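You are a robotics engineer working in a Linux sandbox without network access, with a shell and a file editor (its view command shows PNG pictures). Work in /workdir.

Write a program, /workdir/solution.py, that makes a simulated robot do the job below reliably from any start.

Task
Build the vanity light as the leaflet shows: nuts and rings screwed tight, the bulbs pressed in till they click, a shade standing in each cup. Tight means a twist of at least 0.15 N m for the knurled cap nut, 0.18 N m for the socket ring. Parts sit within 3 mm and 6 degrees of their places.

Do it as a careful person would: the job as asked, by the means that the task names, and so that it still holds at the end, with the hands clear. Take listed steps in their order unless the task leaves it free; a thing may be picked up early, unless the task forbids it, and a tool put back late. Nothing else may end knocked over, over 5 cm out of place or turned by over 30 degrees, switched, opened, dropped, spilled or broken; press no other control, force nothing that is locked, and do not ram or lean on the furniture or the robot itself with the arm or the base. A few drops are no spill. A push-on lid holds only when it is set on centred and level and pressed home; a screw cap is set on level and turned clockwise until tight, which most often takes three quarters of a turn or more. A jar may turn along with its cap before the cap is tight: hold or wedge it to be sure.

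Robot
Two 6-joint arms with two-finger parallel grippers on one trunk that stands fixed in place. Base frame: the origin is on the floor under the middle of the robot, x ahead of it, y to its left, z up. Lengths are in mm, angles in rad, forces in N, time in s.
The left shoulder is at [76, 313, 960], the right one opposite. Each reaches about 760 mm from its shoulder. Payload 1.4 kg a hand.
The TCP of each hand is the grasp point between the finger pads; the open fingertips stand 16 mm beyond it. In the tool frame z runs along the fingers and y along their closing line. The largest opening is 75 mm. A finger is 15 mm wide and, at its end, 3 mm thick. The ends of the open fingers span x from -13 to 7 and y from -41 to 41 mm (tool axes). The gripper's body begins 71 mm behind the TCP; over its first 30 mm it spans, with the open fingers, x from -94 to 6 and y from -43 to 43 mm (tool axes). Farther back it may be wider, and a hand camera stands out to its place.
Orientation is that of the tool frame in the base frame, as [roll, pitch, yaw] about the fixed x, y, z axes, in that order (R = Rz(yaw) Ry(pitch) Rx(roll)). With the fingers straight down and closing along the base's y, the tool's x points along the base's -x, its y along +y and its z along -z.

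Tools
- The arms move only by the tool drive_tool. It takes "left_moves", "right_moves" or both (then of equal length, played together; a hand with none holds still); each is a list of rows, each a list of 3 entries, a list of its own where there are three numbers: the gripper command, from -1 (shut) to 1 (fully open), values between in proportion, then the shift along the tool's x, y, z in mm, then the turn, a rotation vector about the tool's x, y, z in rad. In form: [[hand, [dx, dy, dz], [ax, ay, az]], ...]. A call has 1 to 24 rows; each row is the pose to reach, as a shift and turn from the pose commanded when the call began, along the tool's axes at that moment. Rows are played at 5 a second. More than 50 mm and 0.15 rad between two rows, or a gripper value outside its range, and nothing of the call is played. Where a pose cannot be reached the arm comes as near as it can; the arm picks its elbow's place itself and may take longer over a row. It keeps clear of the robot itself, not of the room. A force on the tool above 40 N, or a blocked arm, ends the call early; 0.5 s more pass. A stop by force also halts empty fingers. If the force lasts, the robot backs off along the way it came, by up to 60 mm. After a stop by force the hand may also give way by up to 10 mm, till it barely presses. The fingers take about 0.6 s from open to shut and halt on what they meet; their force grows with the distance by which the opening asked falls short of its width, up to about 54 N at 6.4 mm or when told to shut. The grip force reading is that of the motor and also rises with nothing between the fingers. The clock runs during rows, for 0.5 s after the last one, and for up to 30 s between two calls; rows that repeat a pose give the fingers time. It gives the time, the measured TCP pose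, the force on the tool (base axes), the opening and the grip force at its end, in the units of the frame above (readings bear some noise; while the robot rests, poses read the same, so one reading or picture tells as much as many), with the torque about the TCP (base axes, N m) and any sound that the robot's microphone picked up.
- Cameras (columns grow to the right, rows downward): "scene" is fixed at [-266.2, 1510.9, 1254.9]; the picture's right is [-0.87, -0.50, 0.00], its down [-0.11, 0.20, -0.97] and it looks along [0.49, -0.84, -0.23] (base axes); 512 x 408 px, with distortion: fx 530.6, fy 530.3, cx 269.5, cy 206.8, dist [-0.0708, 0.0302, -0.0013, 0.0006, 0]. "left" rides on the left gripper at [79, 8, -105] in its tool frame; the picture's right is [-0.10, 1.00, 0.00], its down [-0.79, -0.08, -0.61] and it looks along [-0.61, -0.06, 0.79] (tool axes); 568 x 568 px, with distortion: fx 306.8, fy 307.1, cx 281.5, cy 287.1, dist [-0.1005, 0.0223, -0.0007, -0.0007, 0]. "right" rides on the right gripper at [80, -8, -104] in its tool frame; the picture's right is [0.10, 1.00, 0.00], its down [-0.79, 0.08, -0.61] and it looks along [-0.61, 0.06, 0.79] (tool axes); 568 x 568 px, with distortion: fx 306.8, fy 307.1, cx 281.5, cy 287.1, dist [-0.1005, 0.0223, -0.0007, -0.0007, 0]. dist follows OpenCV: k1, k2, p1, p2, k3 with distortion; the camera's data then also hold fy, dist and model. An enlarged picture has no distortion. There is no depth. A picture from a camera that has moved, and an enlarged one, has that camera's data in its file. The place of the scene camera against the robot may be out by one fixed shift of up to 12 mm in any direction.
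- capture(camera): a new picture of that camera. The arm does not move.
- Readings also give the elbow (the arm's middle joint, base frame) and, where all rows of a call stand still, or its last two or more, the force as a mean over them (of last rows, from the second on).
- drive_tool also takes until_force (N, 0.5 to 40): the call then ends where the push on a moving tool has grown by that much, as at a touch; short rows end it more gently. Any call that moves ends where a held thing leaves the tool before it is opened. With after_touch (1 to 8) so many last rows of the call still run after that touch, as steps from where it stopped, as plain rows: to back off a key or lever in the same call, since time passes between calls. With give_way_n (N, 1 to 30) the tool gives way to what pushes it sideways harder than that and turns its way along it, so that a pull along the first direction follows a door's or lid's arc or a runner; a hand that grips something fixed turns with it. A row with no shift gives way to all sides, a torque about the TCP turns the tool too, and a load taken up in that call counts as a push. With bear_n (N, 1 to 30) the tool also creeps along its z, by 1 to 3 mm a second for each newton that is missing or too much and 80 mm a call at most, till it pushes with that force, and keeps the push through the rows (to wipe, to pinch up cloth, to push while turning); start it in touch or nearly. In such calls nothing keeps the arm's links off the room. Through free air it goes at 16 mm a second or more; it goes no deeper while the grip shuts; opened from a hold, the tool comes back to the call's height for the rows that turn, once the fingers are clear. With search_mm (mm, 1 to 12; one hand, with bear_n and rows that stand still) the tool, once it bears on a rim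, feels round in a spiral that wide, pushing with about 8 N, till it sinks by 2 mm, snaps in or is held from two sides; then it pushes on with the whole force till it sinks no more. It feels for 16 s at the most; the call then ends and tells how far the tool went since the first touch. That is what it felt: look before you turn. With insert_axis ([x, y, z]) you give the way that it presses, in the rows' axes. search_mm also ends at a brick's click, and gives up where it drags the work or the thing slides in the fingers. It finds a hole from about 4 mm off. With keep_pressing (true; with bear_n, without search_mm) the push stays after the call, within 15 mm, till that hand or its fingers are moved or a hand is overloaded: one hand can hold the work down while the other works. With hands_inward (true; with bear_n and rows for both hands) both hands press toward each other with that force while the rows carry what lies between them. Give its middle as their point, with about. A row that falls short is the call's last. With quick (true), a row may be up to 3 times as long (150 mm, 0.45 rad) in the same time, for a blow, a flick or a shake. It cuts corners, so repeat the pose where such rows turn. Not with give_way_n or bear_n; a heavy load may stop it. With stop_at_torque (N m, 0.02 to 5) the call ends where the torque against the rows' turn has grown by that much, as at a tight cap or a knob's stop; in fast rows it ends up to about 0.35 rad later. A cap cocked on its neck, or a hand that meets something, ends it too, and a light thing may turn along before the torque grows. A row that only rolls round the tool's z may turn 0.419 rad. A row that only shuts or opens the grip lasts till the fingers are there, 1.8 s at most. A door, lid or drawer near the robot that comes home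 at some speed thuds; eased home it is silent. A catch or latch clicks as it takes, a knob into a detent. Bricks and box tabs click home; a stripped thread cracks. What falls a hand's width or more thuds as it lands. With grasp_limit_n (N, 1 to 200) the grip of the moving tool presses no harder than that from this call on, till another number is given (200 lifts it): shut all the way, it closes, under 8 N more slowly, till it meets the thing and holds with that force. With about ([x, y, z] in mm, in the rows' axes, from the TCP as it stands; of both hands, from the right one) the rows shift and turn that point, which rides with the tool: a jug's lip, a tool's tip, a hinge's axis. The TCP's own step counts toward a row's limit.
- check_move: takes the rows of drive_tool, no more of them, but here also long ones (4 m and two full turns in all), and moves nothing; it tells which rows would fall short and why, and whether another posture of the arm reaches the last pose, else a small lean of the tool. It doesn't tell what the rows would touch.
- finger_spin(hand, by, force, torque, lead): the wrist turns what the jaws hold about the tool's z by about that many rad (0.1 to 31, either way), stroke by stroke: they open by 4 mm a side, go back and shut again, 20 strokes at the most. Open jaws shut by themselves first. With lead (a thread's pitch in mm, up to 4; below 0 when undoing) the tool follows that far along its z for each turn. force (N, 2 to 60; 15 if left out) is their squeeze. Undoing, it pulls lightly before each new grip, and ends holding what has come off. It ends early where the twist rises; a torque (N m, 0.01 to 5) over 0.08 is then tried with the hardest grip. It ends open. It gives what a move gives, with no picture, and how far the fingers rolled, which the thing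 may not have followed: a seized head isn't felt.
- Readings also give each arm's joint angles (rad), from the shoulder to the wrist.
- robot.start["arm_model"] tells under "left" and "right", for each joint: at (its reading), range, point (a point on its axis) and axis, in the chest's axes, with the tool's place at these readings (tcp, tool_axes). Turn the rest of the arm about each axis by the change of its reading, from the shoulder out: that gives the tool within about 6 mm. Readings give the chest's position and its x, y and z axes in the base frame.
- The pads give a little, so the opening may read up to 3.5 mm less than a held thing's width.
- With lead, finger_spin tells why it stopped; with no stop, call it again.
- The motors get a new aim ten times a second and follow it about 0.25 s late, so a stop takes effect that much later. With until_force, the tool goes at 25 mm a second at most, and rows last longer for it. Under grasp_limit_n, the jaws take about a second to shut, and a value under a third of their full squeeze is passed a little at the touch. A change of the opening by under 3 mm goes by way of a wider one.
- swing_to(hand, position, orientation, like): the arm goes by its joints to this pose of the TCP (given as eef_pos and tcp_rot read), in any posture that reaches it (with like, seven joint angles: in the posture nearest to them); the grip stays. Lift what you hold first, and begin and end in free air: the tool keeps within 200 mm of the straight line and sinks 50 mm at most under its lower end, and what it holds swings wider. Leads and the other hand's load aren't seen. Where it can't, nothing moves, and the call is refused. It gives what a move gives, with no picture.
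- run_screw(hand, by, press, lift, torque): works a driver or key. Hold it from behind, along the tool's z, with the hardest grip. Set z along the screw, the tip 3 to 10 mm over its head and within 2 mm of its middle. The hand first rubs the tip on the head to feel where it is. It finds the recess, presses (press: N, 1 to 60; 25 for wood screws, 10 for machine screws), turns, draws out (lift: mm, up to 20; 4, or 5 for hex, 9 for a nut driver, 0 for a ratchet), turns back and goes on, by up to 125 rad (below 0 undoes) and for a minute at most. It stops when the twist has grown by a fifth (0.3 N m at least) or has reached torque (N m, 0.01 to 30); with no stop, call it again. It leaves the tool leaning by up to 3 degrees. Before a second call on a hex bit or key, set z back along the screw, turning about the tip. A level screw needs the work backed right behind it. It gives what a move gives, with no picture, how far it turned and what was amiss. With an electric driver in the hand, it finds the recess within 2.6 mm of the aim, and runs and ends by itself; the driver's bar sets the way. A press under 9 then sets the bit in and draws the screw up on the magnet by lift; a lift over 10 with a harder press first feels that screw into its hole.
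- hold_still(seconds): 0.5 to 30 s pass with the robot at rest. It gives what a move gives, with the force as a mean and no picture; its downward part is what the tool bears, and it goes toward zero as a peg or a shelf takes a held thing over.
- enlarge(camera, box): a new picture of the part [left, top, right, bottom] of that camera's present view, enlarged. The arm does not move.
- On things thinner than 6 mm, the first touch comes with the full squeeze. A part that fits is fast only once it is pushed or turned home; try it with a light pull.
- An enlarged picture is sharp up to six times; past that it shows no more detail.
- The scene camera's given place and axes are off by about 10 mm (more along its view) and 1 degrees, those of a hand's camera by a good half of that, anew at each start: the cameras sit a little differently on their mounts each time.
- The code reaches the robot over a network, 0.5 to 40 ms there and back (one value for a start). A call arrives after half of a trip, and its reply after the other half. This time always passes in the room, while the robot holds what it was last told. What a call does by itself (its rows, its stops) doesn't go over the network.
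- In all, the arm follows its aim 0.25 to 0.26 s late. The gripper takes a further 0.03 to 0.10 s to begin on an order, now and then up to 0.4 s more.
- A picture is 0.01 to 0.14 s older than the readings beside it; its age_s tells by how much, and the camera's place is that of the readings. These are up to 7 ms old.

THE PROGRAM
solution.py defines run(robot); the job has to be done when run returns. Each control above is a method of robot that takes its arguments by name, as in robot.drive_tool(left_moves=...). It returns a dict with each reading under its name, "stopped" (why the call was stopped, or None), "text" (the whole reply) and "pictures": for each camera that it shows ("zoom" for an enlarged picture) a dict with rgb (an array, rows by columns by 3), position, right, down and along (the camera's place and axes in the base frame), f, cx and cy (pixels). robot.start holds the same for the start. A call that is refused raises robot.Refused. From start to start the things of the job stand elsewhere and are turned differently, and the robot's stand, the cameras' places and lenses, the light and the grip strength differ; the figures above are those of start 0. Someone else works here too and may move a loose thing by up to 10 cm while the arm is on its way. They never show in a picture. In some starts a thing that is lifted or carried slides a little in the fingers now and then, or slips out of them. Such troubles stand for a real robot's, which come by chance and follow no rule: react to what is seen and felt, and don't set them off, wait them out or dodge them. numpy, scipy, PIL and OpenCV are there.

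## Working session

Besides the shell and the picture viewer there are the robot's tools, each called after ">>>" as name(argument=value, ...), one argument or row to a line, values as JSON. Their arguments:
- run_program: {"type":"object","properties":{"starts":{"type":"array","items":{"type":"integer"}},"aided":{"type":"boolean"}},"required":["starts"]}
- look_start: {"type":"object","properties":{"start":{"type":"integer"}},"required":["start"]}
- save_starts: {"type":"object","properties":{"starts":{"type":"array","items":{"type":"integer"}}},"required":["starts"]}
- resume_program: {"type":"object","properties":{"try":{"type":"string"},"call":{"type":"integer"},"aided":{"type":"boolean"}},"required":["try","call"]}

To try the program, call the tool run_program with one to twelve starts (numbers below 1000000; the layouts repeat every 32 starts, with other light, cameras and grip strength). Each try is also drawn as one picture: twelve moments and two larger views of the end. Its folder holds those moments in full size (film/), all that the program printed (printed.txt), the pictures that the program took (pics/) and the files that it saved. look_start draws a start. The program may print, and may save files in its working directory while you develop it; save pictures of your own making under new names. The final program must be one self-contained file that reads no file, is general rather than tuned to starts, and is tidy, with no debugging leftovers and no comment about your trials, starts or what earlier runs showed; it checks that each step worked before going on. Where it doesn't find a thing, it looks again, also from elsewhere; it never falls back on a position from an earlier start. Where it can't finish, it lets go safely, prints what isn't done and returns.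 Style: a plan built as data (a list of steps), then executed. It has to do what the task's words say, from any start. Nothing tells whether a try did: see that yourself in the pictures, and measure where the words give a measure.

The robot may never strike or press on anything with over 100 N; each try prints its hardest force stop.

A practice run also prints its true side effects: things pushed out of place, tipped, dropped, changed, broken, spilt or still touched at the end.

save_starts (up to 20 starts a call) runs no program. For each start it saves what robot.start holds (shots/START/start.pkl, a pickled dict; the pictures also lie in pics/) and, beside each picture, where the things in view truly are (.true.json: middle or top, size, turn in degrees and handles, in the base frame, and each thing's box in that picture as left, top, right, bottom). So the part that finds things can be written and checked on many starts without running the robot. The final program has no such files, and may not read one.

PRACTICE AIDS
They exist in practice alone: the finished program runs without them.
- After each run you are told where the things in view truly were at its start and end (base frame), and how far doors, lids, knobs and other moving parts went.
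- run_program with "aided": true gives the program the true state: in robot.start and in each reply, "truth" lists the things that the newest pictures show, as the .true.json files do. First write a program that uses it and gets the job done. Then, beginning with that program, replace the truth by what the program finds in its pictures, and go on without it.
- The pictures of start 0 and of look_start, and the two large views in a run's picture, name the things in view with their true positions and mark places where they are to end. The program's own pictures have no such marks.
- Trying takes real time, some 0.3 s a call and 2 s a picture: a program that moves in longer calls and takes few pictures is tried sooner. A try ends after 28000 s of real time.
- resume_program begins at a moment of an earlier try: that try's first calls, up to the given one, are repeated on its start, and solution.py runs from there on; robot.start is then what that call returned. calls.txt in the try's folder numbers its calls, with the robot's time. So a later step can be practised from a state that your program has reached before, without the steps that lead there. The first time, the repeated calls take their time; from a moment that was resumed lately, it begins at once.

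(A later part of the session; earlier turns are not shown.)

```bash
cd /workdir/dev; cat src/h_planning.py src/j_plan.py
```

```text
# --------------------------------------------------------------------------
# Planning: how to hold a part, from where to look, and which way to go
# --------------------------------------------------------------------------

Handling = namedtuple('Handling', 'width heights squeeze')
Fit = namedtuple('Fit', 'clear mouth rest seat slant short beyond')
Choice = namedtuple('Choice', 'cost arm grasp')

# The width between the pads, how high over the part's foot the fingertips may end, and the grip force.
HANDLING = {
    'bar': Handling(56.0, (2.5,), 50),
    'nut': Handling(22.8, (3.0,), 35),
    'sleeve': Handling(29.8, (3.5,), 35),
    'cup': Handling(56.9, (3.0,), 35),
    'ring': Handling(32.3, (8.0, 15.5), 35),
    'bulb': Handling(15.3, (22.0, 29.0, 35.0), 28),
    'shade': Handling(49.1, (48.0, 62.0), 20),
}
# The height of a part's foot on the base: clear of all, where it meets its mouth, where it comes to rest, and at the end.
# Then its slant at the mouth, how far short of it it is set down (past it, if it goes in and not over), and how far beyond it is dragged.
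FITS = {
    'bar': Fit(SOCKET_TOP, SOCKET_TOP, 29.8, 29.8, 0.1, 3.5, 11),
    'nut': Fit(STUD_TOP, STUD_TOP, 45.0, 38.7, 0.18, 3.5, 11),
    'sleeve': Fit(SOCKET_TOP, SOCKET_TOP, 38.7, 38.7, 0.14, 3.5, 11),
    'cup': Fit(SOCKET_TOP, SOCKET_TOP, 58.5, 58.5, 0.14, 3.5, 9),
    'ring': Fit(SOCKET_TOP, SOCKET_TOP, 67.0, 62.6, 0.14, 3.5, 11),
    'bulb': Fit(SOCKET_TOP, SOCKET_TOP, 81.0, 81.0, 0.16, -3.0, 8),
    'shade': Fit(135.0, 74.4, 62.3, 62.3, 0.06, -1.5, 8),
}
SCREWING_HEIGHT = {'nut': 5.0, 'ring': 16.5}  # of the fingertips over the seat
STROKE_STEP = 0.08
HEADINGS = np.arange(36) * np.pi / 18
LEAST_GAP, HOVER = 1.5, 40.0
DETOUR = 12.0  # what it costs to set a part down and take it anew


def opening_for(kind):
    return min(HANDLING[kind].width + 16, FULL_OPENING)


def fingertip_drop(tilt):
    """How far the fingertips reach below the pinch."""
    corners = np.array([(FINGER_FRONT, 0, FINGER[0, 0]), (FINGER[0, 1], 0, FINGER[0, 0])]) - PINCH
    return -(tool_axes(0, tilt)[..., 2, :] @ corners.T).min(-1)


def grasps_of(kind):
    """Tool poses in a part's axes, a row for each way to hold it and a column for each heading, and their costs."""
    if kind == 'bar':
        along, tilt, lean = grid(np.arange(-60, 61, 20), np.arange(0, 0.7, 0.2), np.arange(-4, 5) * 0.13)
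        height = HANDLING[kind].heights[0] + fingertip_drop(tilt) - 30 * np.abs(np.tan(lean))
        grasps = pose(np.c_[along, 0 * along, height], tool_axes(0, tilt, lean)) @ pose(-PINCH)
        return pose(rotation=about(UP, HEADINGS[::18])) @ grasps[:, None], np.c_[(along / 30) ** 2 + tilt + 12 * np.abs(lean)]
    tilt, tip, back = grid(np.arange(-14, 15) * 0.15, HANDLING[kind].heights, (0, 5) if kind == 'bulb' else (0,))
    height = tip + fingertip_drop(tilt)
    grasps = pose(np.outer(height, UP), tool_axes(0, tilt)) @ pose(-PINCH - np.outer(back, UP))
    costs = np.c_[(tilt - 0.3) ** 2 + 0.02 * (tip - tip.min()) + back]
    if kind == 'bulb':  # the turn of its tongue shows best from a corner
        costs = costs + 1.5 * np.cos(2 * HEADINGS) ** 4
    return pose(rotation=about(UP, HEADINGS)) @ grasps[:, None], costs


GRASPS = {kind: grasps_of(kind) for kind in HANDLING}


def raised(tool, height):
    """A tool moved up by this much, but square to its closing line."""
    across = tool[..., :3, 1]
    return shifted(tool, height * unit(UP - across * across[..., 2:]))


def from_above(tools):
    return [raised(tools, height) for height in (0, HOVER / 2, HOVER)]


def strain(joints):
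    """How awkward a posture is; endless beyond the joints' limits."""
    room = np.minimum(joints - JOINT_LOW, JOINT_HIGH - joints)
    cost = (np.exp(-room / [0.1, 0.1, 0.25, 0.1, 0.15, 0.1]) * [2, 2, 4, 2, 2, 2]).sum(-1)
    return np.where(room.min(-1) > 0, cost + 0.3 * joints[..., 4] ** 2 + 0.1 * joints[..., 5] ** 2, np.inf)


def spins_of(kind):
    """The turns about its own axis that leave a part looking the same."""
    return pose(rotation=about(UP, HEADINGS[::18 if kind in ('bar', 'bulb') else 1]))


def load_of(arm):
    """Points of what an arm carries, in its tool's axes."""
    return carry(arm.held.anchor, arm.held.shape.skin()[::2]) if arm.held else None


class Planner:
    def __init__(self, scene):
        self.scene = scene

    def costs(self, arm, stages, opening, ample=4.0):
        """The cost of each of some tool poses that are given stage by stage; a gap that is not ample is dear."""
        joints = arm.solve(np.array(stages))
        mishaps = np.exp(-(length(joints[..., None, :] - arm.mishaps) / 0.35) ** 2).sum(-1)
        costs = (strain(joints) + np.minimum(1.2 * mishaps ** 2, 6)).max(0)
        gaps = np.full(costs.shape, FAR_ENOUGH)
        for stage in joints:
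            left = np.isfinite(costs) & (gaps > LEAST_GAP)
            if left.any():
                gaps[left] = np.minimum(gaps[left], self.scene.clearance(arm, stage[left], opening, company=False))
        return np.where(gaps > LEAST_GAP, costs + 0.5 * np.maximum(6 - gaps, 0) + 6 * np.maximum(ample - gaps, 0), np.inf)

    def grasp_costs(self, kind, where, stages=from_above):
        """For each arm and grasp, the cost of holding a part at this pose."""
        tools = where @ GRASPS[kind][0]
        level = (np.abs(tools[..., 2, 1]) < (1 if kind == 'bar' else 0.2)) & (tools[..., 2, 2] < -0.3)
        costs = np.full((2,) + level.shape, np.inf)
        for i, arm in enumerate(self.scene.arms):
            costs[i, level] = self.costs(arm, stages(tools[level]), opening_for(kind)) if level.any() else np.inf
        return costs

    def placement(self, kind, x):
        """The lowest pose at which a part has to be held for its place, and the tool's stages on the way there."""
        fit = FITS[kind]
        lowest = fit.rest + (14 if kind == 'bar' else 0)
        slant = pose(PINCH, about(-LEFT, 0 if kind == 'bar' else fit.slant)) @ pose(-PINCH)

        def stages(tools):
            rises = np.linspace(0, fit.clear + 12 - lowest, 4)
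            return [shifted(tools, rise * UP) for rise in rises] + [shifted(tools, (fit.mouth - lowest) * UP) @ slant]
        return self.scene.base.pose() @ pose((x, 0, lowest)), stages

    def match(self, kind, picking, placing):
        """The best arm and grasp for both ends of a carry."""
        grasps, costs = GRASPS[kind]
        shifts = range(0, grasps.shape[1], grasps.shape[1] // len(spins_of(kind)))
        totals = costs + picking + 1.5 * np.min([np.roll(placing, shift, -1) for shift in shifts], 0)
        side, row, column = np.unravel_index(totals.argmin(), totals.shape)
        return Choice(totals.min(), self.scene.arms[side], grasps[row, column])

    def choose(self, kind, places):
        """The part for the first of these places, so that the others are served well too, and how to take it."""
        parts = [part for part in self.scene.loose() if part.kind == kind]
        if not parts:
            raise Trouble(f'no {kind} is in sight')
        picking = {part: self.grasp_costs(kind, part.pose()) for part in parts}
        placing = [self.grasp_costs(kind, *self.placement(kind, x)) for x in places[:len(parts)]]
        direct = {part: [self.match(kind, picking[part], costs) for costs in placing] for part in parts}
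        part = min(permutations(parts, len(placing)), key=lambda order: sum(
            min(direct[part][i].cost, DETOUR if np.isfinite(picking[part]).any() else 9 * DETOUR / (i + 1))
            for i, part in enumerate(order)))[0]
        best = direct[part][0]
        if best.cost > DETOUR:
            best = min(best, self.detour(part, placing[0]), key=lambda option: option.cost)
        if not np.isfinite(best.cost):
            raise Trouble(f'the {kind} cannot be brought to its place')
        return part, best

    def detour(self, part, placing):
        """The best way to take a part to a free spot from which it can go on."""
        picking, best = self.grasp_costs(part.kind, part.pose()), Choice(np.inf, None, None)
        for _, there, onward in self.stopovers(part, part.pose(), placing) if np.isfinite(picking).any() else ():
            first = self.match(part.kind, picking, there)
            best = min(best, first._replace(cost=first.cost + onward + DETOUR / 2), key=lambda option: option.cost)
        return best

    def hemmed_in(self, needed):
        """The loose parts that will be in the way or out of reach when the lamp has grown up to their turn."""
        anchors, found = {part: part.anchor for part in self.scene.loose()}, []
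        for kind in dict.fromkeys(kind for kind, _ in needed):
            seats = dict(zip((part for part in anchors if part.kind == kind), (x for key, x in needed if key == kind)))
            for part, x in seats.items():
                part.anchor = pose((x, 0, FITS[kind].seat))
            for part in seats if kind != 'bar' else ():
                seat, part.anchor = part.anchor, anchors[part]
                under_bar = (np.abs(carry(part.anchor, part.shape.skin())[:, :2]) < [168, 31]).all(1).any()
                if under_bar or self.grasp_costs(kind, part.pose()).min() > DETOUR:
                    found.append(part)
                part.anchor = seat
        for part, anchor in anchors.items():
            part.anchor = anchor
        return found

    def spots(self, kind):
        """A few free places on the table; the bar's jut out over the edge."""
        if kind == 'bar':
            ahead, aside, yaws = grid([14, 40, 70], np.arange(-100, 101, 25), [np.pi / 2])
        else:
            ahead, aside, yaws = grid(np.arange(45, 220, 25), np.arange(-300, 301, 25), [0])
        places = self.scene.table.pose() @ pose(np.c_[ahead, aside, 0 * ahead], about(UP, yaws))
        room = self.scene.room_at(carry(places, SHAPES[kind].skin()[::4])).min(1)
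        merit = np.minimum(room, 60) - 0.15 * length(places[:, :2, 3] - [400, 0]) - 0.5 * ahead * (kind == 'bar')
        room[places[:, 0, 3] < 265] = 0
        chosen = []
        for i in np.argsort(-merit):
            if room[i] > 8 and len(chosen) < 8 and all(length(places[i, :3, 3] - other[:3, 3]) > 45 for other in chosen):
                chosen.append(places[i])
        return chosen

    def stopovers(self, part, was, placing):
        """Ways to leave a part on the table, each with the grasp costs there and the cost of the carry onward.

        A part that was not upright may also be laid on its side.
        """
        kind, rests = part.kind, pose(rotation=about(UP, HEADINGS[:18:6] if part.kind == 'bulb' else [0]))
        if was[2, 2] < 0.95:
            lying = tipped(kind, np.pi / 2) @ pose(rotation=about(UP, np.arctan2(was[2, 1], -was[2, 0])))
            rests = [*rests, *pose(rotation=about(UP, HEADINGS[::3])) @ lying]
        self.scene.things.remove(part)
        spots = [place @ rest for place in self.spots(kind) for rest in rests]
        options = [(spot, self.grasp_costs(kind, spot)) for spot in spots
                   if self.scene.room_at(carry(spot, part.shape.skin()[::4])).min() > 6]
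        self.scene.things.append(part)
        return [(spot, there, min(self.match(kind, there, placing).cost, DETOUR * (5 - spot[2, 2]))) for spot, there in options]

    def best_spin(self, arm, where, stages=from_above):
        """The cost and the best turn about its axis for bringing the carried part to a pose."""
        spins = spins_of(arm.held.kind)
        costs = self.costs(arm, stages(where @ spins @ inverse(arm.held.anchor)), opening_for(arm.held.kind), 2.0)
        return costs.min(), spins[costs.argmin()]

    def stroke(self, kind, x):
        """The arm and the tool poses on the base, in clockwise order, of a long clear stroke round a threaded part."""
        tilts, headings = np.arange(-0.15, 1.25, 0.1)[:, None], np.pi / 2 - np.arange(-30, 31) * STROKE_STEP
        heights = FITS[kind].seat + SCREWING_HEIGHT[kind] + fingertip_drop(tilts)
        tools = pose(x * AHEAD + heights[..., None] * UP, tool_axes(headings, tilts)) @ pose(-PINCH)
        options = []
        for arm in self.scene.arms:
            costs = self.costs(arm, [self.scene.base.pose() @ tools], HANDLING[kind].width + 10, 2.5)
            reach = self.costs(arm, from_above(self.scene.base.pose() @ tools[:, ::2]), HANDLING[kind].width + 10, 2.5)
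            for count in range(2, 13):
                worst = np.lib.stride_tricks.sliding_window_view(costs, 2 * count + 1, 1).max(2)[:, ::2]
                totals = 25 / count + 0.5 * worst + 0.2 * reach[:, :worst.shape[1]]
                row, first = np.unravel_index(totals.argmin(), totals.shape)
                options.append((totals.min(), arm, tools[row, 2 * first:2 * (first + count) + 1]))
        cost, arm, tools = min(options, key=lambda option: option[0])
        if not np.isfinite(cost):
            raise Trouble(f'there is no room to turn the {kind}')
        return arm, tools

    def viewpoint(self, arm, target, heading, slant, distance, lowest):
        """Joints from which the camera looks at a point about as asked, or None."""
        swing, dip, stretch = grid(np.linspace(-0.6, 0.6, 9), np.linspace(-0.3, 0.45, 6), np.linspace(-0.2, 0.4, 5))
        axes = tool_axes(heading + swing, slant + dip - 0.21)
        eyes = target - (distance * (1 + stretch))[:, None] * tool_axes(heading + swing, slant + dip)[..., 2]
        tools = pose(eyes - axes @ arm.camera.anchor[:3, 3], axes)
        joints = arm.solve(tools)
        costs = swing ** 2 + 2 * dip ** 2 + 4 * stretch ** 2 + 0.05 * strain(joints)
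        order = [i for i in np.argsort(costs) if np.isfinite(costs[i]) and tools[i, 2, 3] > lowest]
        for some in np.array_split(order, len(order) // 20 + 1) if order else ():
            good = self.scene.clearance(arm, joints[some], FULL_OPENING) > 25
            if good.any():
                return joints[some[good.argmax()]]
        return None

    @staticmethod
    def drawn_back(arm, joints, height, back):
        """The postures of an arm that rises to a height and then comes nearer to its mount."""
        tool = arm.pose(joints)
        tool = shifted(tool, max(height - tool[2, 3], 0) * UP)
        inward = unit((arm.mount.pose() - tool)[:3, 3] * [1, 1, 0])
        postures = arm.solve(shifted(tool, np.outer([0, back], inward)), min(joints[2] - STRAIGHT_ELBOW, 0.4))
        return list(np.clip(postures, np.minimum(JOINT_LOW, joints), np.maximum(JOINT_HIGH, joints)))

    def way(self, arm, target):
        """The shortest clear path of a few simple ones, or None."""
        paths = [[arm.joints, target]]
        for height, back, forth in zip(*grid(TABLE_HEIGHT + np.array([0, 90, 130, 180, 240, 310]), *[(0, 70, 160)] * 2)):
            paths.append([arm.joints] + self.drawn_back(arm, arm.joints, height, back)
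                         + self.drawn_back(arm, target, height, forth)[::-1] + [target])
        opening, load = max(arm.opening, 10), load_of(arm)
        ends = self.scene.clearance(arm, np.array([arm.joints, target]), opening, load)
        paths.sort(key=lambda path: row_sizes(np.array(path)).sum())
        for room, path in product((20, 10, 4), paths):
            samples = spaced(path, 14)
            gone = np.cumsum(row_sizes(np.vstack([arm.joints, samples])))
            needed = np.minimum(room, np.minimum(ends[0] + room / 200 * gone, ends[1] + room / 200 * (gone[-1] - gone)) - 4)
            if all((self.scene.clearance(arm, samples[first::3], opening, load) > needed[first::3]).all()
                   for first in range(min(3, len(samples)))):
                return path[1:]
        return None

    # Getting out of trouble

    def withdraw(self, arm):
        """Frees a hand: what it still holds is set down on the table, and the arm is parked."""
        part = arm.held
        if part and arm.opening < HANDLING[part.kind].width - 5:
            arm.held = None
            part.put(part.pose(), on_table(1), self.scene.base)
        if not arm.held and arm.grip < arm.opening - 1:
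            arm.release(arm.opening + 12)
        height = TABLE_HEIGHT + 150 + (part.radius if arm.held else 0)
        if arm.pose()[2, 3] < height:
            arm.go([self.planner.drawn_back(arm, arm.joints, z, 0)[0] for z in np.linspace(arm.pose()[2, 3], height, 6)], 14)
        if arm.held:
            self.set_down(arm)
        self.park(arm)

    def stand_clear(self, arm):
        """Frees a hand for good; a part that cannot be taken away is left where it is."""
        for _ in range(3):
            try:
                return self.withdraw(arm)
            except self.troubles as trouble:
                print(f'stand clear: {trouble}')
        arm.release(FULL_OPENING)

    def carry_out(self, step):
        """Does one step; after trouble it frees the hands, looks round and tries again, if possible in another way."""
        for arm in self.scene.arms:
            arm.mishaps = arm.mishaps[:0]
        for attempt in range(ATTEMPTS):
            try:
                if attempt:
                    for arm in sorted(self.scene.arms, key=lambda arm: abs(arm.pose()[1, 3])):
                        self.withdraw(arm)
                if attempt or not self.fixtures:
                    self.take_stock()
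                step.action(self, step.kind, step.place)
                return True
            except self.troubles as trouble:
                print(f'{describe(step)}: {trouble}')
                for arm in self.scene.arms:
                    arm.mishaps = np.vstack([arm.mishaps, arm.joints])
        return False


# --------------------------------------------------------------------------
# The job, in the leaflet's order. A place is measured along the base from its middle.
# --------------------------------------------------------------------------

Step = namedtuple('Step', 'action kind place')

LAMPS = (0.0, -110.0, 110.0)
ATTEMPTS = 5
PLAN = [
    Step(Worker.make_room, None, None),
    Step(Worker.put_on, 'bar', 0.0),
    *(Step(action, 'nut', x) for x in STUDS for action in (Worker.put_on, Worker.screw_tight)),
    *(Step(Worker.put_on, 'sleeve', x) for x in LAMPS),
    *(Step(Worker.put_on, 'cup', x) for x in LAMPS),
    *(Step(action, 'ring', x) for x in LAMPS for action in (Worker.put_on, Worker.screw_tight)),
    *(Step(Worker.put_on, 'bulb', x) for x in LAMPS),
    *(Step(Worker.put_on, 'shade', x) for x in LAMPS),
]


def describe(step):
    return step.action.__name__.replace('_', ' ') + (f' the {step.kind} at {step.place:+.0f} mm' if step.kind else '')


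def run(robot):
    worker = Worker(robot, list(dict.fromkeys((step.kind, step.place) for step in PLAN if step.kind)))
    steps = list(PLAN)
    while steps and worker.carry_out(steps[0]):
        steps.pop(0)
    for arm in worker.scene.arms:
        worker.stand_clear(arm)
    print('Not done: ' + '; '.join(map(describe, steps)) if steps else 'The lamp is built.')
```

```bash
cd /workdir/dev; cat src/i_skills.py
```

```text
# --------------------------------------------------------------------------
# The worker: looking round, fetching parts and fitting them
# --------------------------------------------------------------------------

# Places to look at, ahead of and beside the base's middle, with the heading, slant and distance of the look.
LOOKS = np.array([(-60, 0, -0.5, 0.7, 450), (-40, 30, -1.3, 0.5, 380), (-50, 60, 0.1, 0.45, 330),
                  (-20, -20, -0.8, 0.85, 300), (-170, 40, 0.45, 0.25, 330), (-150, 230, 0, 0.25, 340),
                  (70, 260, 0, 0.65, 370), (-70, 260, -1.3, 0.5, 360), (-10, 200, -0.7, 0.45, 330)])
LOOK_SPREAD = np.array([40, 40, 0.35, 0.12, 30])
# The fixtures: where to expect each from the base's middle, its turn, and how far off that may be.
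FIXTURES = [('table', (-280, 0, 0), 0, on_table(8, 0.01)),
            ('left leaflet', (55, 195, 0), 0, np.array([12, 12, 0.1, 0.002, 0.04, 0.005])),
            ('right leaflet', (55, -195, 0), 0, np.array([12, 12, 0.1, 0.002, 0.04, 0.005])),
            ('rack', (-90, 0, 0), -np.pi / 2, on_table(10, 0.03))]
GRIP_PLAY = np.array([1.0, 0.1, 1.0, 0.005, 0.03, 0.005])  # how a part can move between the pads
TIGHT_TWIST = 0.32  # N m, about twice what the leaflet asks for
SCREWING_SQUEEZE = {'nut': 4.0, 'ring': 3.0}  # mm; the pads slip before a thread can strip
BACK_SWING, MOST_TURNS = 10.0, 15
SLOT_PLAY = 0.22  # rad that a bulb can turn to either side in its socket, with the give of the pads
# Tries at a mouth: how many times as short of it to begin, how far aside, with which turn and with which push.
TRIES = [(1, 0, 0, 3.2), (1.3, 0, 0.06, 4), (1.2, 1, -0.06, 4), (1.2, -1, 0.12, 4.8), (1.5, 0, -0.12, 4.8), (1, 0, 0, 5.5)]


class Worker:
    def __init__(self, robot, needed):
        """`needed` lists the kind and the place of each part of the lamp."""
        self.scene = Scene(robot)
        self.planner = Planner(self.scene)
        self.scene.base = self.scene.add('base', pose((560, -40, TABLE_HEIGHT), about(UP, -np.pi / 2)), on_table(55, 0.03))
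        self.needed, self.mounted, self.fixtures = needed, {}, []
        self.troubles = (Trouble, robot.Refused, np.linalg.LinAlgError)

    def beside_base(self, place, yaw=0.0):
        return self.scene.base.pose() @ pose(rotation=about(UP, np.pi / 2)) @ pose(place, about(UP, yaw))

    def offset(self, part, place):
        """Where a part is from a pose on the base."""
        return (inverse(self.scene.base.pose() @ place) @ part.pose())[:3, 3]

    def report(self, *what):
        pass

    # Getting about

    def park(self, arm):
        parked = arm.solve(pose((300, 450 * arm.sign, 1020), tool_axes(0, 0.2)))
        if np.abs(arm.joints - parked).max() > 0.1:
            path = self.planner.way(arm, parked)
            if path is None:
                raise Trouble(f'the {arm.side} arm has no clear way out')
            arm.go(path)

    def travel(self, arm, joints):
        self.park(arm.partner)
        path = self.planner.way(arm, joints)
        if path is None:
            raise Trouble(f'the {arm.side} arm has no clear way')
        arm.go(path)

    # Looking

    def look_at(self, arm, ahead, aside, heading, slant, distance):
        """A picture of a place near the base, which also calibrates the arm; None if that fails."""
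        target = self.beside_base((ahead, aside * arm.sign, 0))[:3, 3]
        joints = self.planner.viewpoint(arm, target, heading * arm.sign, slant, distance, TABLE_HEIGHT + 160)
        if joints is None or self.planner.way(arm, joints) is None:
            return None
        arm.grip = FULL_OPENING
        self.travel(arm, joints)
        view = arm.picture()
        self.scene.see_fingers(view)
        tries, enough = (2, GOOD_FIT) if arm.calibrated else (30, SURE_FIT)
        arm.calibrated |= self.scene.observe(view, [self.scene.base], 10000, tries, enough).get(self.scene.base, 0) > enough
        return view if arm.calibrated else None

    def find_base(self, looks):
        for arm in self.scene.arms:
            self.park(arm.partner)
            if any(self.look_at(arm, *look) for look in looks):
                self.fixtures = [self.scene.add(kind, self.beside_base(place, yaw), on_table(1), self.scene.base)
                                 for kind, place, yaw, _ in FIXTURES]
                self.scene.table = self.fixtures[0]
                return
        raise Trouble('the base is not in sight')

    def take_stock(self):
        """Brings the scene up to date; while parts are missing, looks again from other places."""
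        for stray in (0, 1, 1.5):
            looks = LOOKS + stray * LOOK_SPREAD * self.scene.random.normal(size=LOOKS.shape)
            if not self.fixtures:
                self.find_base(looks)
            survey = Survey(self.scene)
            for arm in self.scene.arms:
                self.park(arm.partner)
                for view in filter(None, (self.look_at(arm, *look) for look in looks)):
                    survey.keep(view)
            if not self.find_parts(survey):
                return

    def find_parts(self, survey):
        """Keeps the loose parts that the survey confirms and seeks the others; returns the kinds not found."""
        for part in self.scene.loose():
            if not survey.refit(part, part.pose(), resting_spread(part.kind, part.pose(), 2), 0.8 * sure_find(part.kind)):
                self.scene.things.remove(part)
        known = Counter(thing.kind for thing in self.scene.things)
        missing = list((Counter(kind for kind, _ in self.needed) - known).elements())
        self.fit_fixtures(survey)
        if 'bar' in missing:
            survey.accept(survey.find_bar(self.beside_base((-220, 0, 0), -np.pi / 2)), missing)
        survey.find_upright(missing)
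        survey.find_fallen(missing)
        self.fit_fixtures(survey)
        self.report('missing', missing)
        return missing

    def fit_fixtures(self, survey):
        for thing, (_, place, yaw, spread) in zip(self.fixtures, FIXTURES):
            survey.refit(thing, self.beside_base(place, yaw), spread, FAIR_FIT)

    def sight_base(self, arm):
        """Calibrates an arm on the base in its present posture; returns the picture."""
        view, base = arm.picture(), self.scene.base
        if self.scene.observe(view, [base], tries=3, enough=FAIR_FIT).get(base, 1) < FAIR_FIT:
            arm.doubt()
            self.scene.observe(view, [base], 10000, 12)
        return view

    def check_around(self, arm, point):
        """Makes sure that the loose parts near a point still stand where they stood."""
        fits = self.scene.observe(arm.picture(), [self.scene.base] + self.scene.loose(), tries=3)
        for part, quality in fits.items():
            if part is not self.scene.base and quality < GOOD_FIT and length(part.middle() - point) < 200:
                self.measure(arm, part, [part], resting_spread(part.kind, part.pose(), 1.5), 0.25)

    def measure(self, arm, part, things, spread, enough=GOOD_FIT, axes=None):
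        """Fits a part and some other things in a close view, more widely if the first try fails; a hidden part passes."""
        view = arm.picture() if part.kind == 'bar' else arm.close_up(part.middle(), max(100, 2.6 * part.radius))
        for widening, tries in ((1, 1), (3, 8)):
            part.loosen(widening * np.asarray(spread), axes)
            fits = self.scene.observe(view, things, tries=tries)
            if fits.get(part, 0) > enough or (part not in fits and tries == 1):
                return view
            things = [part]
        raise Trouble(f'the {part.kind} is not where it should be')

    def inspect(self, arm, play, spin_too=False):
        """Measures the carried part against the base."""
        view = self.measure(arm, arm.held, [self.scene.base, arm.held], GRIP_PLAY * play, FAIR_FIT, arm.pose() @ pose(PINCH))
        if spin_too and arm.held.kind == 'bulb':
            self.scene.find_spin(view, arm.held)

    # Taking and leaving

    def settle(self, arm, tool):
        """Takes the pinch the last few millimetres down, without touching what is below."""
        wanted = tool @ pose(PINCH)
        for _ in range(3):
            lowered = arm.trimmed(pose(PINCH), wanted, [9, 9, 0.1, 9, 9, 9], SHOULDER)
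            miss = difference(wanted, arm.pose(lowered) @ pose(PINCH))[:3]
            if abs(miss @ tool[:3, 1]) < 2 and abs(miss @ np.cross(tool[:3, 1], UP)) < 1.5:
                break
            arm.steady(arm.trimmed(pose(PINCH), wanted, [0.3, 0.3, 0.1, 0.01, 0.01, 0.02], SHOULDER + SMOOTH_JOINTS))
        arm.sink((arm.pose() @ pose(PINCH) - wanted)[2, 3])

    def pick(self, arm, part, grasp):
        """Takes a part; returns False instead if a closer look shows it turned otherwise than the grasp assumes."""
        handling, assumed = HANDLING[part.kind], part.pose()
        hover = arm.solve(raised(assumed @ grasp, HOVER))
        arm.grip = opening_for(part.kind)
        if np.abs(arm.joints - hover).max() > 0.1:
            self.travel(arm, self.planner.drawn_back(arm, hover, TABLE_HEIGHT + 150, 0)[0])
            self.check_around(arm, part.middle())
        self.travel(arm, hover)
        view = self.measure(arm, part, [part], resting_spread(part.kind, part.pose(), 1))
        if part.kind == 'bulb' and not part.examined:
            self.scene.find_spin(view, part)
            part.examined = True
            if length(difference(part.pose(), assumed)[3:]) > 0.15:
                return False
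        arm.glide(arm.before_sinking(part.pose() @ grasp, 6))
        self.measure(arm, part, [part], resting_spread(part.kind, part.pose(), 0.5), FAIR_FIT)
        self.settle(arm, part.pose() @ grasp)
        self.report('grasp', difference(part.pose() @ grasp @ pose(PINCH), arm.pose() @ pose(PINCH)))
        arm.set_grip(0, handling.squeeze)
        if abs(arm.opening - handling.width + 1) > 4:
            raise Trouble(f'the fingers missed the {part.kind}')
        part.came_from = part.pose()
        self.take_over(arm, part)
        arm.glide(raised(arm.pose(), HOVER), 14)
        return True

    @staticmethod
    def take_over(arm, part):
        """Notes that a part now rides on the hand, centred between the pads."""
        pinch = arm.pose() @ pose(PINCH)
        gripped = carry(inverse(part.pose()), pinch[:3, 3]) * ([1, 0, 1] if part.kind == 'bar' else UP)
        off_centre = carry(inverse(pinch) @ part.pose(), gripped)[1]
        part.put(shifted(part.pose(), -off_centre * pinch[:3, 1]), [1, 0.3, 1, 0.02, 0.04, 0.03], arm, pinch)
        arm.held = part

    def let_go(self, arm, where, rise):
        """Opens the hand from a part that comes to rest at this pose, and draws it up."""
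        part, arm.held = arm.held, None
        part.put(where, on_table(1, 0.02), self.scene.base)
        part.examined = False
        arm.release(opening_for(part.kind))
        arm.glide(raised(arm.pose(), rise), 14)

    def set_down(self, arm, placing=None):
        """Leaves the carried part on a free spot, if possible on one from which it can go to its place."""
        part = arm.held
        options = [(20 * DETOUR, part.came_from)]
        placing = 0 * GRASPS[part.kind][0][..., 0, 0] if placing is None else placing
        for spot, _, onward in self.planner.stopovers(part, part.came_from, placing):
            cost, spin = self.planner.best_spin(arm, spot)
            options.append((cost + onward, spot @ spin))
        spot = min(options, key=lambda option: option[0])[1]
        self.travel(arm, arm.solve(shifted(spot, 25 * UP) @ inverse(part.anchor)))
        self.scene.observe(arm.picture(), [self.scene.base] + [other for other in self.scene.loose() if other is not part])
        self.inspect(arm, 2)
        arm.glide(arm.before_sinking(spot @ inverse(part.anchor), 6))
        self.settle(arm, shifted(spot, -UP) @ inverse(part.anchor))
        self.let_go(arm, shifted(spot, (part.pose() - spot)[:3, 3] * [1, 1, 0]), HOVER)

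    def move_aside(self, part):
        """Takes a part to a free spot, if it can be taken."""
        placing = self.planner.grasp_costs(part.kind, *self.planner.placement(part.kind, dict(self.needed)[part.kind]))
        for _ in range(2):
            cost, arm, grasp = self.planner.detour(part, placing)
            self.report('detour', cost, part)
            if np.isfinite(cost) and self.pick(arm, part, grasp):
                self.inspect(arm, 2, True)
                return self.set_down(arm, placing)

    def make_room(self, *_):
        """Moves aside each part that the growing lamp would hem in."""
        for part in self.planner.hemmed_in([key for key in self.needed if key not in self.mounted]):
            self.move_aside(part)

    def fetch(self, kind, x):
        """Takes a part in such a way that it can go to its place; returns the arm and the part's turn there."""
        places = [x] + [other for key, other in self.needed if key == kind and other != x and (kind, other) not in self.mounted]
        for _ in range(6):
            part, (cost, arm, grasp) = self.planner.choose(kind, places)
            self.report('choice', arm.side, cost, np.degrees(np.arctan2(-grasp[2, 0], -grasp[2, 2])), grasp[:3, 3])
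            if not self.pick(arm, part, grasp):
                continue
            self.inspect(arm, 2, True)
            cost, spin = self.planner.best_spin(arm, *self.planner.placement(kind, x))
            if cost < DETOUR:
                return arm, spin
            self.set_down(arm, self.planner.grasp_costs(kind, *self.planner.placement(kind, x)))
        raise Trouble(f'no grasp suits the {kind}')

    # Fitting

    def over(self, arm, place, height):
        """The tool pose that holds the carried part this high over a pose on the base."""
        return shifted(self.scene.base.pose() @ place, height * UP) @ inverse(arm.held.anchor)

    def aimed(self, arm, place):
        """Joints near the present ones that put the carried part at a pose on the base."""
        turns = {'bar': [0.004, 0.02, 0.001], 'bulb': [0.02, 0.02, 0.01]}.get(arm.held.kind, [0.02, 0.02, 0.05])
        return arm.trimmed(arm.held.anchor, self.scene.base.pose() @ place, [0.1] * 3 + turns, SHOULDER + SMOOTH_JOINTS)

    def upright(self, arm, place):
        """Joints that hold the carried part upright at the level of a pose on the base, over where it now is."""
        return arm.solve(self.over(arm, place @ pose(self.offset(arm.held, place) * [1, 1, 0]), 0))

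    def enter(self, arm, mouth):
        """Slants the carried part so that its low edge drops in, drags it till it catches, and rights it."""
        part, fit = arm.held, FITS[arm.held.kind]
        facing = (inverse(self.scene.base.pose()) @ arm.pose() @ arm.camera.anchor)[:3, 2] * [1, 1, 0]
        facing = unit({'bar': LEFT, 'bulb': np.sign(facing)}.get(part.kind, facing))
        way = facing * np.sign(fit.short)
        for short, aside, yaw, push in TRIES:
            start = mouth[:3, 3] - short * fit.short * facing + aside * np.cross(facing, UP)
            axes = about(np.cross(facing, UP), fit.slant) @ about(UP, yaw * (part.kind == 'bulb')) @ mouth[:3, :3]
            arm.glide(arm.before_sinking(self.over(arm, pose(start, axes), 0), 8), 8)
            self.inspect(arm, 0.7)
            arm.drag(self.aimed(arm, pose(start - UP, axes)), self.scene.base.pose()[:3, :3] @ way, short * abs(fit.short) + fit.beyond, push)
            self.report('dragged', short, difference(part.pose(), self.scene.base.pose() @ mouth), arm.reply[arm.side + '_contact_force'])
            if length(self.offset(part, mouth)[:2]) < 8:
                turned = shifted(mouth, -5 * UP) @ pose(rotation=about(UP, yaw * (part.kind == 'bulb')))
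                arm.wriggle(self.upright(arm, turned), push / 2)
                self.report('righted', difference(part.pose(), self.scene.base.pose() @ mouth))
                self.inspect(arm, [0.7, 0.7, 0.7, 0.7, 1.5, 0.7])
                self.report('entered', difference(part.pose(), self.scene.base.pose() @ mouth), arm.camera.pose()[:3, 2])
                offset = self.offset(part, mouth)
                if offset[2] < -2.7 and length(offset[:2]) < 7:
                    return
            arm.glide(shifted(arm.pose(), (9 - min(self.offset(part, mouth)[2], 0)) * UP), 6)
        raise Trouble(f'the {part.kind} did not go on')

    def lower(self, arm, place):
        """Works the carried part down as far as the fingers can follow; let go there, it slides home."""
        heights = np.arange(0, 25, 2.0)
        joints = arm.solve(np.array([self.over(arm, place, height) for height in heights]))
        gaps = np.minimum(*(self.scene.clearance(arm, joints, opening) for opening in (arm.opening, opening_for(arm.held.kind))))
        lowest, before = max(heights[gaps < 2] + 2, default=0), np.inf
        for _ in range(12):
            height = self.offset(arm.held, place)[2]
            stuck = height > before - 4
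            self.report('lowered', lowest, self.offset(arm.held, place))
            if height < lowest + (9 if stuck else 3.5):
                return
            if stuck:
                arm.glide(self.over(arm, place, height + 6), 6)
                self.inspect(arm, 2)
            arm.wriggle(arm.solve(self.over(arm, place, max(height - 15, lowest - 1))))
            before = height
        raise Trouble(f'the {arm.held.kind} is stuck on its way down')

    def press_home(self, arm, place):
        """Pushes the carried part in, ever harder and leaning it either way, till it clicks."""
        forward = unit(np.cross((inverse(self.scene.base.pose()) @ arm.pose())[:3, 1], UP))
        for force, shift in ((4, 0), (6, 0), (7, 2.5), (7, -2.5), (8, 5), (8, -5)):
            if arm.held.clicked:
                return
            arm.wriggle(arm.solve(self.over(arm, shifted(place, shift * forward), 0)), force)
            self.report('home', force, self.offset(arm.held, place), arm.reply[arm.side + '_contact_force'])
        if not arm.held.clicked:
            raise Trouble(f'the {arm.held.kind} did not click')

    def straighten(self, arm):
        """Turns a seated bulb, lightly held, against one side of its slot and then back to the middle."""
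        axis = pose(arm.held.pose()[:3, 3])
        angles = SLOT_PLAY * np.add.outer([1, 0, -1, -1, -1, -0.5, 0], [0, 1, -1])
        tools = axis @ pose(rotation=about(UP, angles)) @ inverse(axis) @ arm.pose()
        costs = self.planner.costs(arm, tools, arm.opening)
        self.report('turns', costs)
        if np.isfinite(costs).any():
            with suppress(Slip):
                arm.set_grip(0, 9)
                arm.follow(arm.solve(tools[:, costs.argmin()]))

    def in_place(self, part, x, lowest, highest):
        """Whether a part stands upright at its place, with its foot between two heights; a bulb must have clicked."""
        where = inverse(self.scene.base.pose()) @ part.pose()
        play = 5 if part.kind == 'bulb' else 2.5
        self.report('seat', where[:3, 3] - [x, 0, lowest], part)
        return (length(where[:2, 3] - [x, 0]) < 3.5 and lowest - play < where[2, 3] < highest + play and where[2, 2] > 0.99
                and (part.clicked or part.kind != 'bulb'))

    def check_seat(self, arm, part, x, lowest, highest):
        """Looks at a part on the lamp, and counts it as mounted only if it is in place."""
        part.fitted = False
        self.mounted.pop((part.kind, x), None)
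        self.sight_base(arm)
        self.measure(arm, part, [self.scene.base, part], [0.5, 0.5, 1.5 + (highest - lowest) / 3, 0.01, 0.01, 0.005], FAIR_FIT)
        if not self.in_place(part, x, lowest, highest):
            raise Trouble(f'the {part.kind} does not sit in its place')
        part.fitted, self.mounted[part.kind, x] = True, part

    def put_on(self, kind, x):
        fit = FITS[kind]
        for part in self.scene.loose():
            if part.kind == kind and self.in_place(part, x, fit.seat, fit.rest):
                part.put(self.scene.base.pose() @ pose((x, 0, fit.rest)), [0.5, 0.5, 1, 0, 0, 0.01], self.scene.base)
                part.fitted, self.mounted[kind, x] = True, part
                return
        for part in self.scene.loose():
            offset = self.offset(part, pose((x, 0, PAN_TOP)))
            if offset[2] > 0 and length(offset[:2]) < 30 + part.radius:
                self.move_aside(part)
        arm, spin = self.fetch(kind, x)
        part = arm.held
        clear, mouth, rest = (pose((x, 0, height)) @ spin for height in fit[:3])
        self.travel(arm, arm.solve(self.over(arm, clear, 18)))
        self.sight_base(arm)
        self.inspect(arm, 2, True)
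        if fit.clear > fit.mouth:
            arm.glide(self.over(arm, mouth, 22))
        part.clicked = False
        self.enter(arm, mouth)
        if kind == 'bulb':
            self.press_home(arm, rest)
            self.straighten(arm)
        else:
            self.lower(arm, rest)
        self.let_go(arm, self.scene.base.pose() @ rest, fit.clear + 12 - fit.rest)
        self.check_seat(arm, part, x, fit.rest, fit.rest)

    def screw_tight(self, kind, x):
        if (kind, x) not in self.mounted:
            self.put_on(kind, x)
        part, width, fit = self.mounted[kind, x], HANDLING[kind].width, FITS[kind]
        arm, tools = self.planner.stroke(kind, x)
        arm.grip = width + 10
        self.travel(arm, arm.solve(raised(self.scene.base.pose() @ tools[0], HOVER)))
        self.check_seat(arm, part, x, fit.seat, fit.rest + 1.5)
        tools = self.scene.base.pose() @ tools
        arm.glide(raised(tools[0], BACK_SWING))
        arm.follow(spaced(arm.solve(raised(tools, BACK_SWING)), 44))
        idle, lift, stroke = arm.twist(), 0.0, STROKE_STEP * (len(tools) - 1)
        self.report('stroke', arm.side, stroke, idle, arm.pose()[2, :3])
        for turned in np.arange(0, MOST_TURNS * 2 * np.pi, stroke):
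            lift = np.clip(lift + 0.7 * self.swing_back(arm, tools, lift, width), -6, 6)
            twist = arm.turn_shut(arm.solve(tools), width - SCREWING_SQUEEZE[kind]) - idle
            self.report('turned', turned + stroke, twist, arm.opening, arm.reply[arm.side + '_finger_force'], lift, ((arm.pose() - tools[-1]) @ pose(PINCH))[:3, 3])
            if twist > 0.13:
                self.swing_back(arm, tools, lift, width)
                if self.tighten(arm, arm.solve(tools), idle):
                    break
        else:
            raise Trouble(f'the {kind} turns without getting tight')
        arm.release(width + 10)
        self.swing_back(arm, tools, BACK_SWING, width)
        arm.glide(raised(arm.pose(), HOVER - BACK_SWING), 14)
        part.put(self.scene.base.pose() @ pose((x, 0, fit.seat)), [0.3, 0.3, 1, 0, 0, 0], self.scene.base)
        self.check_seat(arm, part, x, fit.seat, fit.seat)

    def swing_back(self, arm, tools, lift, width):
        """Takes the open hand in an arc back to the start of a stroke; returns how much too low it ends."""
        arc = arm.solve(raised(tools, BACK_SWING))
        way_back = spaced([arm.joints, *arc[:np.argmin(length(arc - arm.joints)) + 1][::-1]], 46)
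        descent = np.linspace(arc[0], arm.solve(raised(tools[0], lift)), 4)
        arm.release(width + 10, [*way_back, *descent[1:], descent[-1]])
        self.report('back', ((arm.pose() - tools[0]) @ pose(PINCH))[:3, 3])
        return ((tools[0] - arm.pose()) @ pose(PINCH))[2, 3]

    def tighten(self, arm, path, idle):
        """One stroke in small steps with the hardest grip; says if the twist got high enough."""
        try:
            arm.set_grip(0, 200)
            for joints in spaced(path, 10):
                arm.follow([joints])
                self.report('tighten', arm.twist() - idle)
                if arm.twist() - idle > TIGHT_TWIST:
                    return True
        except Slip:
            pass
        return False
```

```bash
cd /workdir/dev; cat harness.py xfull.py; cat ed.py lg tr sm; cat off.py
```

```text
# ---------------- development harness ----------------
import pickle,io,os,time,traceback,json
np.set_printoptions(precision=2,suppress=True,linewidth=200,sign=' ')
DEV=dict(calls=0,t=0,pics=0,robot=None,overlays=True)
def say(*a):
    with open('log.txt','a') as f: print('%4d %6.1f'%(DEV['calls'],DEV['t']),*[('%.2f'%x if isinstance(x,float) else '' if isinstance(x,Thing) else x) for x in a],file=f)
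def tw(v): return np.r_[v[:3],np.degrees(v[3:])]
class Proxy:
    def __init__(s,r): s.start=r.start;s.Refused=r.Refused
    def __reduce__(s): return (get_proxy,())
    def __getattr__(s,name):
        def call(**k):
            try: r=getattr(DEV['robot'],name)(**k)
            except s.Refused as e: say('REFUSED',name,str(e)[:300]);raise
            finally: DEV['calls']+=1
            DEV['t']=r.get('t',DEV['t']);DEV['last']=r
            if r.get('truth'): DEV['truth']=r['truth']
            extra=[l for l in r.get('text','').split('\n') if l and not l.startswith(('t:','left_','right_','chest','left joints','right joints')) and name not in('capture','enlarge')]
            if extra or r.get('stopped'): say('  TEXT',name,r.get('stopped'),' | '.join(extra)[:400])
            return r
        return call
def get_proxy(): return DEV['proxy']
def overlay(s,view,things,cam=None):
    cam=view.arm.camera.pose();hands=s.hands(cam);im=view.rgb.copy()
    for t in things:
        o=view.outline(t.shape,inverse(cam)@t.pose(),s.blockers(cam,t.middle(),t.radius,t)+hands)
        for p in o.pixels: cv2.circle(im,tuple(np.int32(p*16)),16,(0,255,0) if t.kind!='base' else (0,120,255),-1,cv2.LINE_AA,4)
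    return im
def wrap(cls,name,after=None,before=None):
    if not hasattr(cls,name): return
    f=getattr(cls,name);static=isinstance(cls.__dict__.get(name),staticmethod)
    def g(*a,**k):
        m=before(*a,**k) if before else None
        try: r=f(*a,**k)
        except Trouble as e:
            if not getattr(e,'told',0): say('TROUBLE in',name,e);e.told=1
            raise
        if after: after(r,m,*a,**k)
        return r
    setattr(cls,name,staticmethod(g) if static else g)
def _obs(r,m,s,view,things,*a,**k):
    say('  see',view.arm.side[0],'wide' if view.distortion.any() else 'zoom',' '.join('%s%.2f'%(t.kind[:3],q) for t,q in r.items()))
    if DEV['overlays']:
        os.makedirs('ov',exist_ok=True);cv2.imwrite('ov/%04d.jpg'%DEV['calls'],overlay(s,view,things)[...,::-1],[1,88])
wrap(Scene,'observe',_obs)
def _fol(r,m,arm,path,*a,**k):
    T=arm.pose();W=arm.pose(np.array(path[-1]))
    say('  mv',arm.side[0],len(path),'at',T[:3,3].round(0),'asked',((path[-1]-m)*1e3).round(0),'err',((arm.joints-path[-1])*1e3).round(0),(T-W)[:3,3].round(1),'lag',((arm.aim-arm.joints)*1e3).round(0),'F',arm.reply[arm.side+'_contact_force'],'w',arm.opening)
wrap(Arm,"follow",_fol,lambda arm,*a,**k:arm.joints.copy())
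wrap(Arm,'set_grip',lambda r,m,arm,*a,**k:say('  grip',arm.side[0],a,arm.opening,arm.reply[arm.side+'_finger_force']))
def brief(x):
    if isinstance(x,Arm): return x.side
    if isinstance(x,Thing): return '%s(%d,%d,%d)'%(x.kind,*x.pose()[:3,3])
    if isinstance(x,(int,float,str)): return str(x)[:12]
    if hasattr(x,'kind'): return x.kind
    return ''
for _n in ('take_stock','find_base','pick','set_down','enter','lower','let_go','withdraw','tighten','check_around','fetch','check_seat','press_home','make_room','move_aside','straighten'):
    wrap(Worker,_n,None,lambda *a,_n=_n,**k:say(_n,' '.join(brief(x) for x in a[1:])))
wrap(Worker,'take_stock',lambda r,m,w:say('scene',[brief(t) for t in w.scene.things]))
_print=print
def print(*a,**k):
    if not k: say('PRINT',*a)
    _print(*a,**k)
def truly(w,part=None):
    part=part or next((a.held for a in w.scene.arms if a.held),None)
    ts=[t for t in DEV.get('truth',[]) if part and t['name'].endswith(part.kind)]
    if not ts: return ''
    b=w.scene.base.pose()[:3,3];tb=np.array([np.round((b[0]-40)/50)*50+40,np.round((b[1]-20)/50)*50+20,740])
    t=min(ts,key=lambda t:length(np.subtract(t['centre'],part.middle())))
    return 'TRUE %s foot %d tilt %d yaw %d BEL %s'%((t['centre']-tb)[:2],t['foot_top_z'][0]-740,t['tilt'],t['yaw'],(part.middle()-b).round(1)[:2])+' %.1f'%(part.pose()[2,3]-b[2])
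Worker.report=lambda s,*a:say('  >>',*[tw(x) if isinstance(x,np.ndarray) and x.shape==(6,) else x for x in a],truly(s) if a[0] in('entered','lowered','home') else truly(s,a[-1]) if isinstance(a[-1],Thing) else '')
Arm.report=lambda s,*a:say('    >',*a)
class Loader(pickle.Unpickler):
    def find_class(s,module,name):
        if module=='DEVMAIN': return globals()[name]
        return super().find_class(module,name)
import sys,types
_m=sys.modules['DEVMAIN']=types.ModuleType('DEVMAIN')
for _k,_v in list(globals().items()):
    if (isinstance(_v,type) and _v.__module__==Worker.__module__) or _k=='get_proxy': _v.__module__='DEVMAIN';setattr(_m,_k,_v)
class Saver(pickle.Pickler):
    def persistent_id(s,o): return 'REFUSED' if o is getattr(DEV['robot'],'Refused',0) else next((k for k,v in SHAPES.items() if v is o),None) if isinstance(o,Shape) else None
Loader.persistent_load=lambda s,k:getattr(DEV['robot'],'Refused',KeyError) if k=='REFUSED' else SHAPES[k]
def checkpoint(w,tag,**extra):
    os.makedirs('cp',exist_ok=True);Saver(open('cp/%d.pkl'%DEV['calls'],'wb')).dump((DEV['calls'],w,extra));say('CHECKPOINT',tag,'cpu %.0f'%time.process_time())
def begin(robot,resume=None):
    DEV['robot']=robot;DEV['proxy']=Proxy(robot)
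    if resume:
        DEV['calls'],w,extra=Loader(open(resume,'rb')).load();return w,extra
    return Worker(DEV['proxy'],list(dict.fromkeys((s.kind,s.place) for s in PLAN if s.kind))),{}
def guarded(f):
    def run(robot):
        try: f(robot)
        except Exception: say(traceback.format_exc());_print(traceback.format_exc()[-300:])
    return run
def steps(w,todo):
    for i in todo:
        say('STEP',i,describe(PLAN[i]));checkpoint(w,'step %d'%i,step=i)
        if not w.carry_out(PLAN[i]): return False
    checkpoint(w,'end');return True
def _spin0(s,view,b): return (b.pose(),inverse(view.arm.camera.pose())@b.pose())
def _spin1(r,m,s,view,b):
    ts=[t for t in DEV.get('truth',[]) if t['name'].endswith('bulb')]
    yaw=lambda T:np.degrees(np.arctan2(T[1,0],T[0,0]))
    t=min(ts,key=lambda t:length(np.subtract(t['centre'],b.middle()))) if ts else None
    if t is None or length(np.subtract(t['centre'],b.middle()))>25: return say('  SPIN',yaw(m[0]),yaw(b.pose()))
    err=lambda T:(yaw(T)-t['yaw']+90)%180-90
    say('  SPIN','held' if view.arm.held else 'free','before %.0f after %.0f'%(err(m[0]),err(b.pose())))
    os.makedirs('spin',exist_ok=True)
    pickle.dump(dict(pic=dict(rgb=view.rgb,f=view.focal[0],cx=view.centre[0],cy=view.centre[1]),seen=m[1],err=err(m[0]),held=bool(view.arm.held),opening=view.arm.opening,hand=inverse(view.arm.pose())@view.arm.camera.pose()),open('spin/%d.pkl'%DEV['calls'],'wb'))
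wrap(Scene,'find_spin',_spin1,_spin0)
def _ff(sv,missing):
    if missing: os.makedirs('sv',exist_ok=True);[x.view.fields.clear() for x in sv.snapshots];Saver(open('sv/%d.pkl'%DEV['calls'],'wb')).dump((sv.scene,[tuple(x) for x in sv.snapshots],list(missing)));say('FALLEN?',missing)
    return len(sv.scene.things)
wrap(Survey,'find_fallen',lambda r,m,sv,missing:[say('FOUND',t,brief(t),t.pose()[:3,2]) for t in sv.scene.things[m:]],_ff)
Arm.mishaps=np.zeros((0,6));Worker.troubles=(Trouble,)
ATTEMPTS=4
def peek(w,arm,tag):
    arm.close_up(arm.held.middle(),100);say('  PEEK',tag,truly(w))
wrap(Worker,'straighten',lambda r,m,w,arm:peek(w,arm,'after'))
_rep=Worker.report
def _r(s,*a):
    if a[0]=='tighten':
        arm=min(s.scene.arms,key=lambda x:abs(x.pose()[1,3]));arm.picture()
        ts=[t for t in DEV.get('truth',[]) if t['name'].endswith(('nut','ring'))]
        t=min(ts,key=lambda t:length(np.subtract(t['centre'],arm.pose()[:3,3]))) if ts else None
        if t and length(np.subtract(t['centre'],arm.pose()[:3,3]))<30: a=a+('yaw',t['yaw'],'hand',np.degrees(np.arctan2(arm.pose()[1,1],arm.pose()[0,1])))
    _rep(s,*a)
Worker.report=_r
@guarded
def run(robot):
    w,_=begin(robot)
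    w.take_stock()
    ok=steps(w,range(len(PLAN)))
    for arm in w.scene.arms: w.stand_clear(arm)
    print('END',ok,DEV['t'],'cpu %.0f'%time.process_time())
def sub(f,a,b):
    f=f if '/' in f else __import__('glob').glob(f'/workdir/dev/src/{f}_*.py')[0]
    s=open(f).read();assert s.count(a)==1,(f,a,s.count(a));open(f,'w').write(s.replace(a,b))
def between(f,a,b,new):
    f=f if '/' in f else __import__('glob').glob(f'/workdir/dev/src/{f}_*.py')[0]
    s=open(f).read();assert s.count(a)==1,(f,a,s.count(a));i=s.index(a);j=s.index(b,i+len(a)) if b else len(s);open(f,'w').write(s[:i]+new+s[j:])
#!/bin/bash
# usage: lg run start from to [grep -v pattern]
awk -v a=${3:-0} -v b=${4:-99999} '($1+0>=a && $1+0<=b && $1 ~ /^[0-9]+$/) || /Error|Trouble/' /workdir/runs/$(printf %03d $1)_start$2/log.txt | grep -v "None [a-z]* joints allow a turn[^|]*$" | grep -Ev "${5:-XXXX}" | sed 's/\[ */[/g; s/  */ /g; s/\. / /g; s/\.\]/]/g; s/, / /g' | cut -c1-${W:-260}
#!/bin/bash
# usage: tr run start pattern before : lines before each matching PRINT
grep -av "None [a-z]* joints allow a turn[^|]*$" /workdir/runs/$(printf %03d $1)_start$2/log.txt | grep -av "TROUBLE in" | grep -a -m${5:-9} -B${4:-6} "PRINT.*$3" | sed 's/\[ */[/g; s/  */ /g; s/\. / /g; s/\.\]/]/g; s/, / /g' | cut -c1-${W:-170}
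#!/bin/bash
# usage: sm run : short summary of every start
for d in /workdir/runs/$(printf %03d $1)_start*; do echo "== $(basename $d)"; grep -E "PRINT|Error|FALLEN|FOUND|missing \[.+\]|REFUSED|blocked|force on|out of reach|thud|crack" $d/log.txt | sed 's/\[ */[/g; s/  */ /g' | cut -c1-${W:-150}; awk '/dragged/{d++} / enter /{e++} END{print " enters",e,"drags",d}' $d/log.txt; done
import sys;sys.path.insert(0,'/workdir')
import importlib.util,os
src=open('/workdir/dev/lib.py').read()+open('/workdir/dev/harness.py').read()
exec(compile(src,'libh','exec'))
print=_print
DEV['proxy']=None
def load(run,start,cp=None):
    import glob
    fs=sorted(glob.glob('/workdir/runs/%03d_start%d/cp/*.pkl'%(run,start)),key=lambda f:int(f.split('/')[-1][:-4]))
    f=fs[0] if cp is None else [f for f in fs if f.endswith('/%d.pkl'%cp)][0]
    return Loader(open(f,'rb')).load()[1]
```

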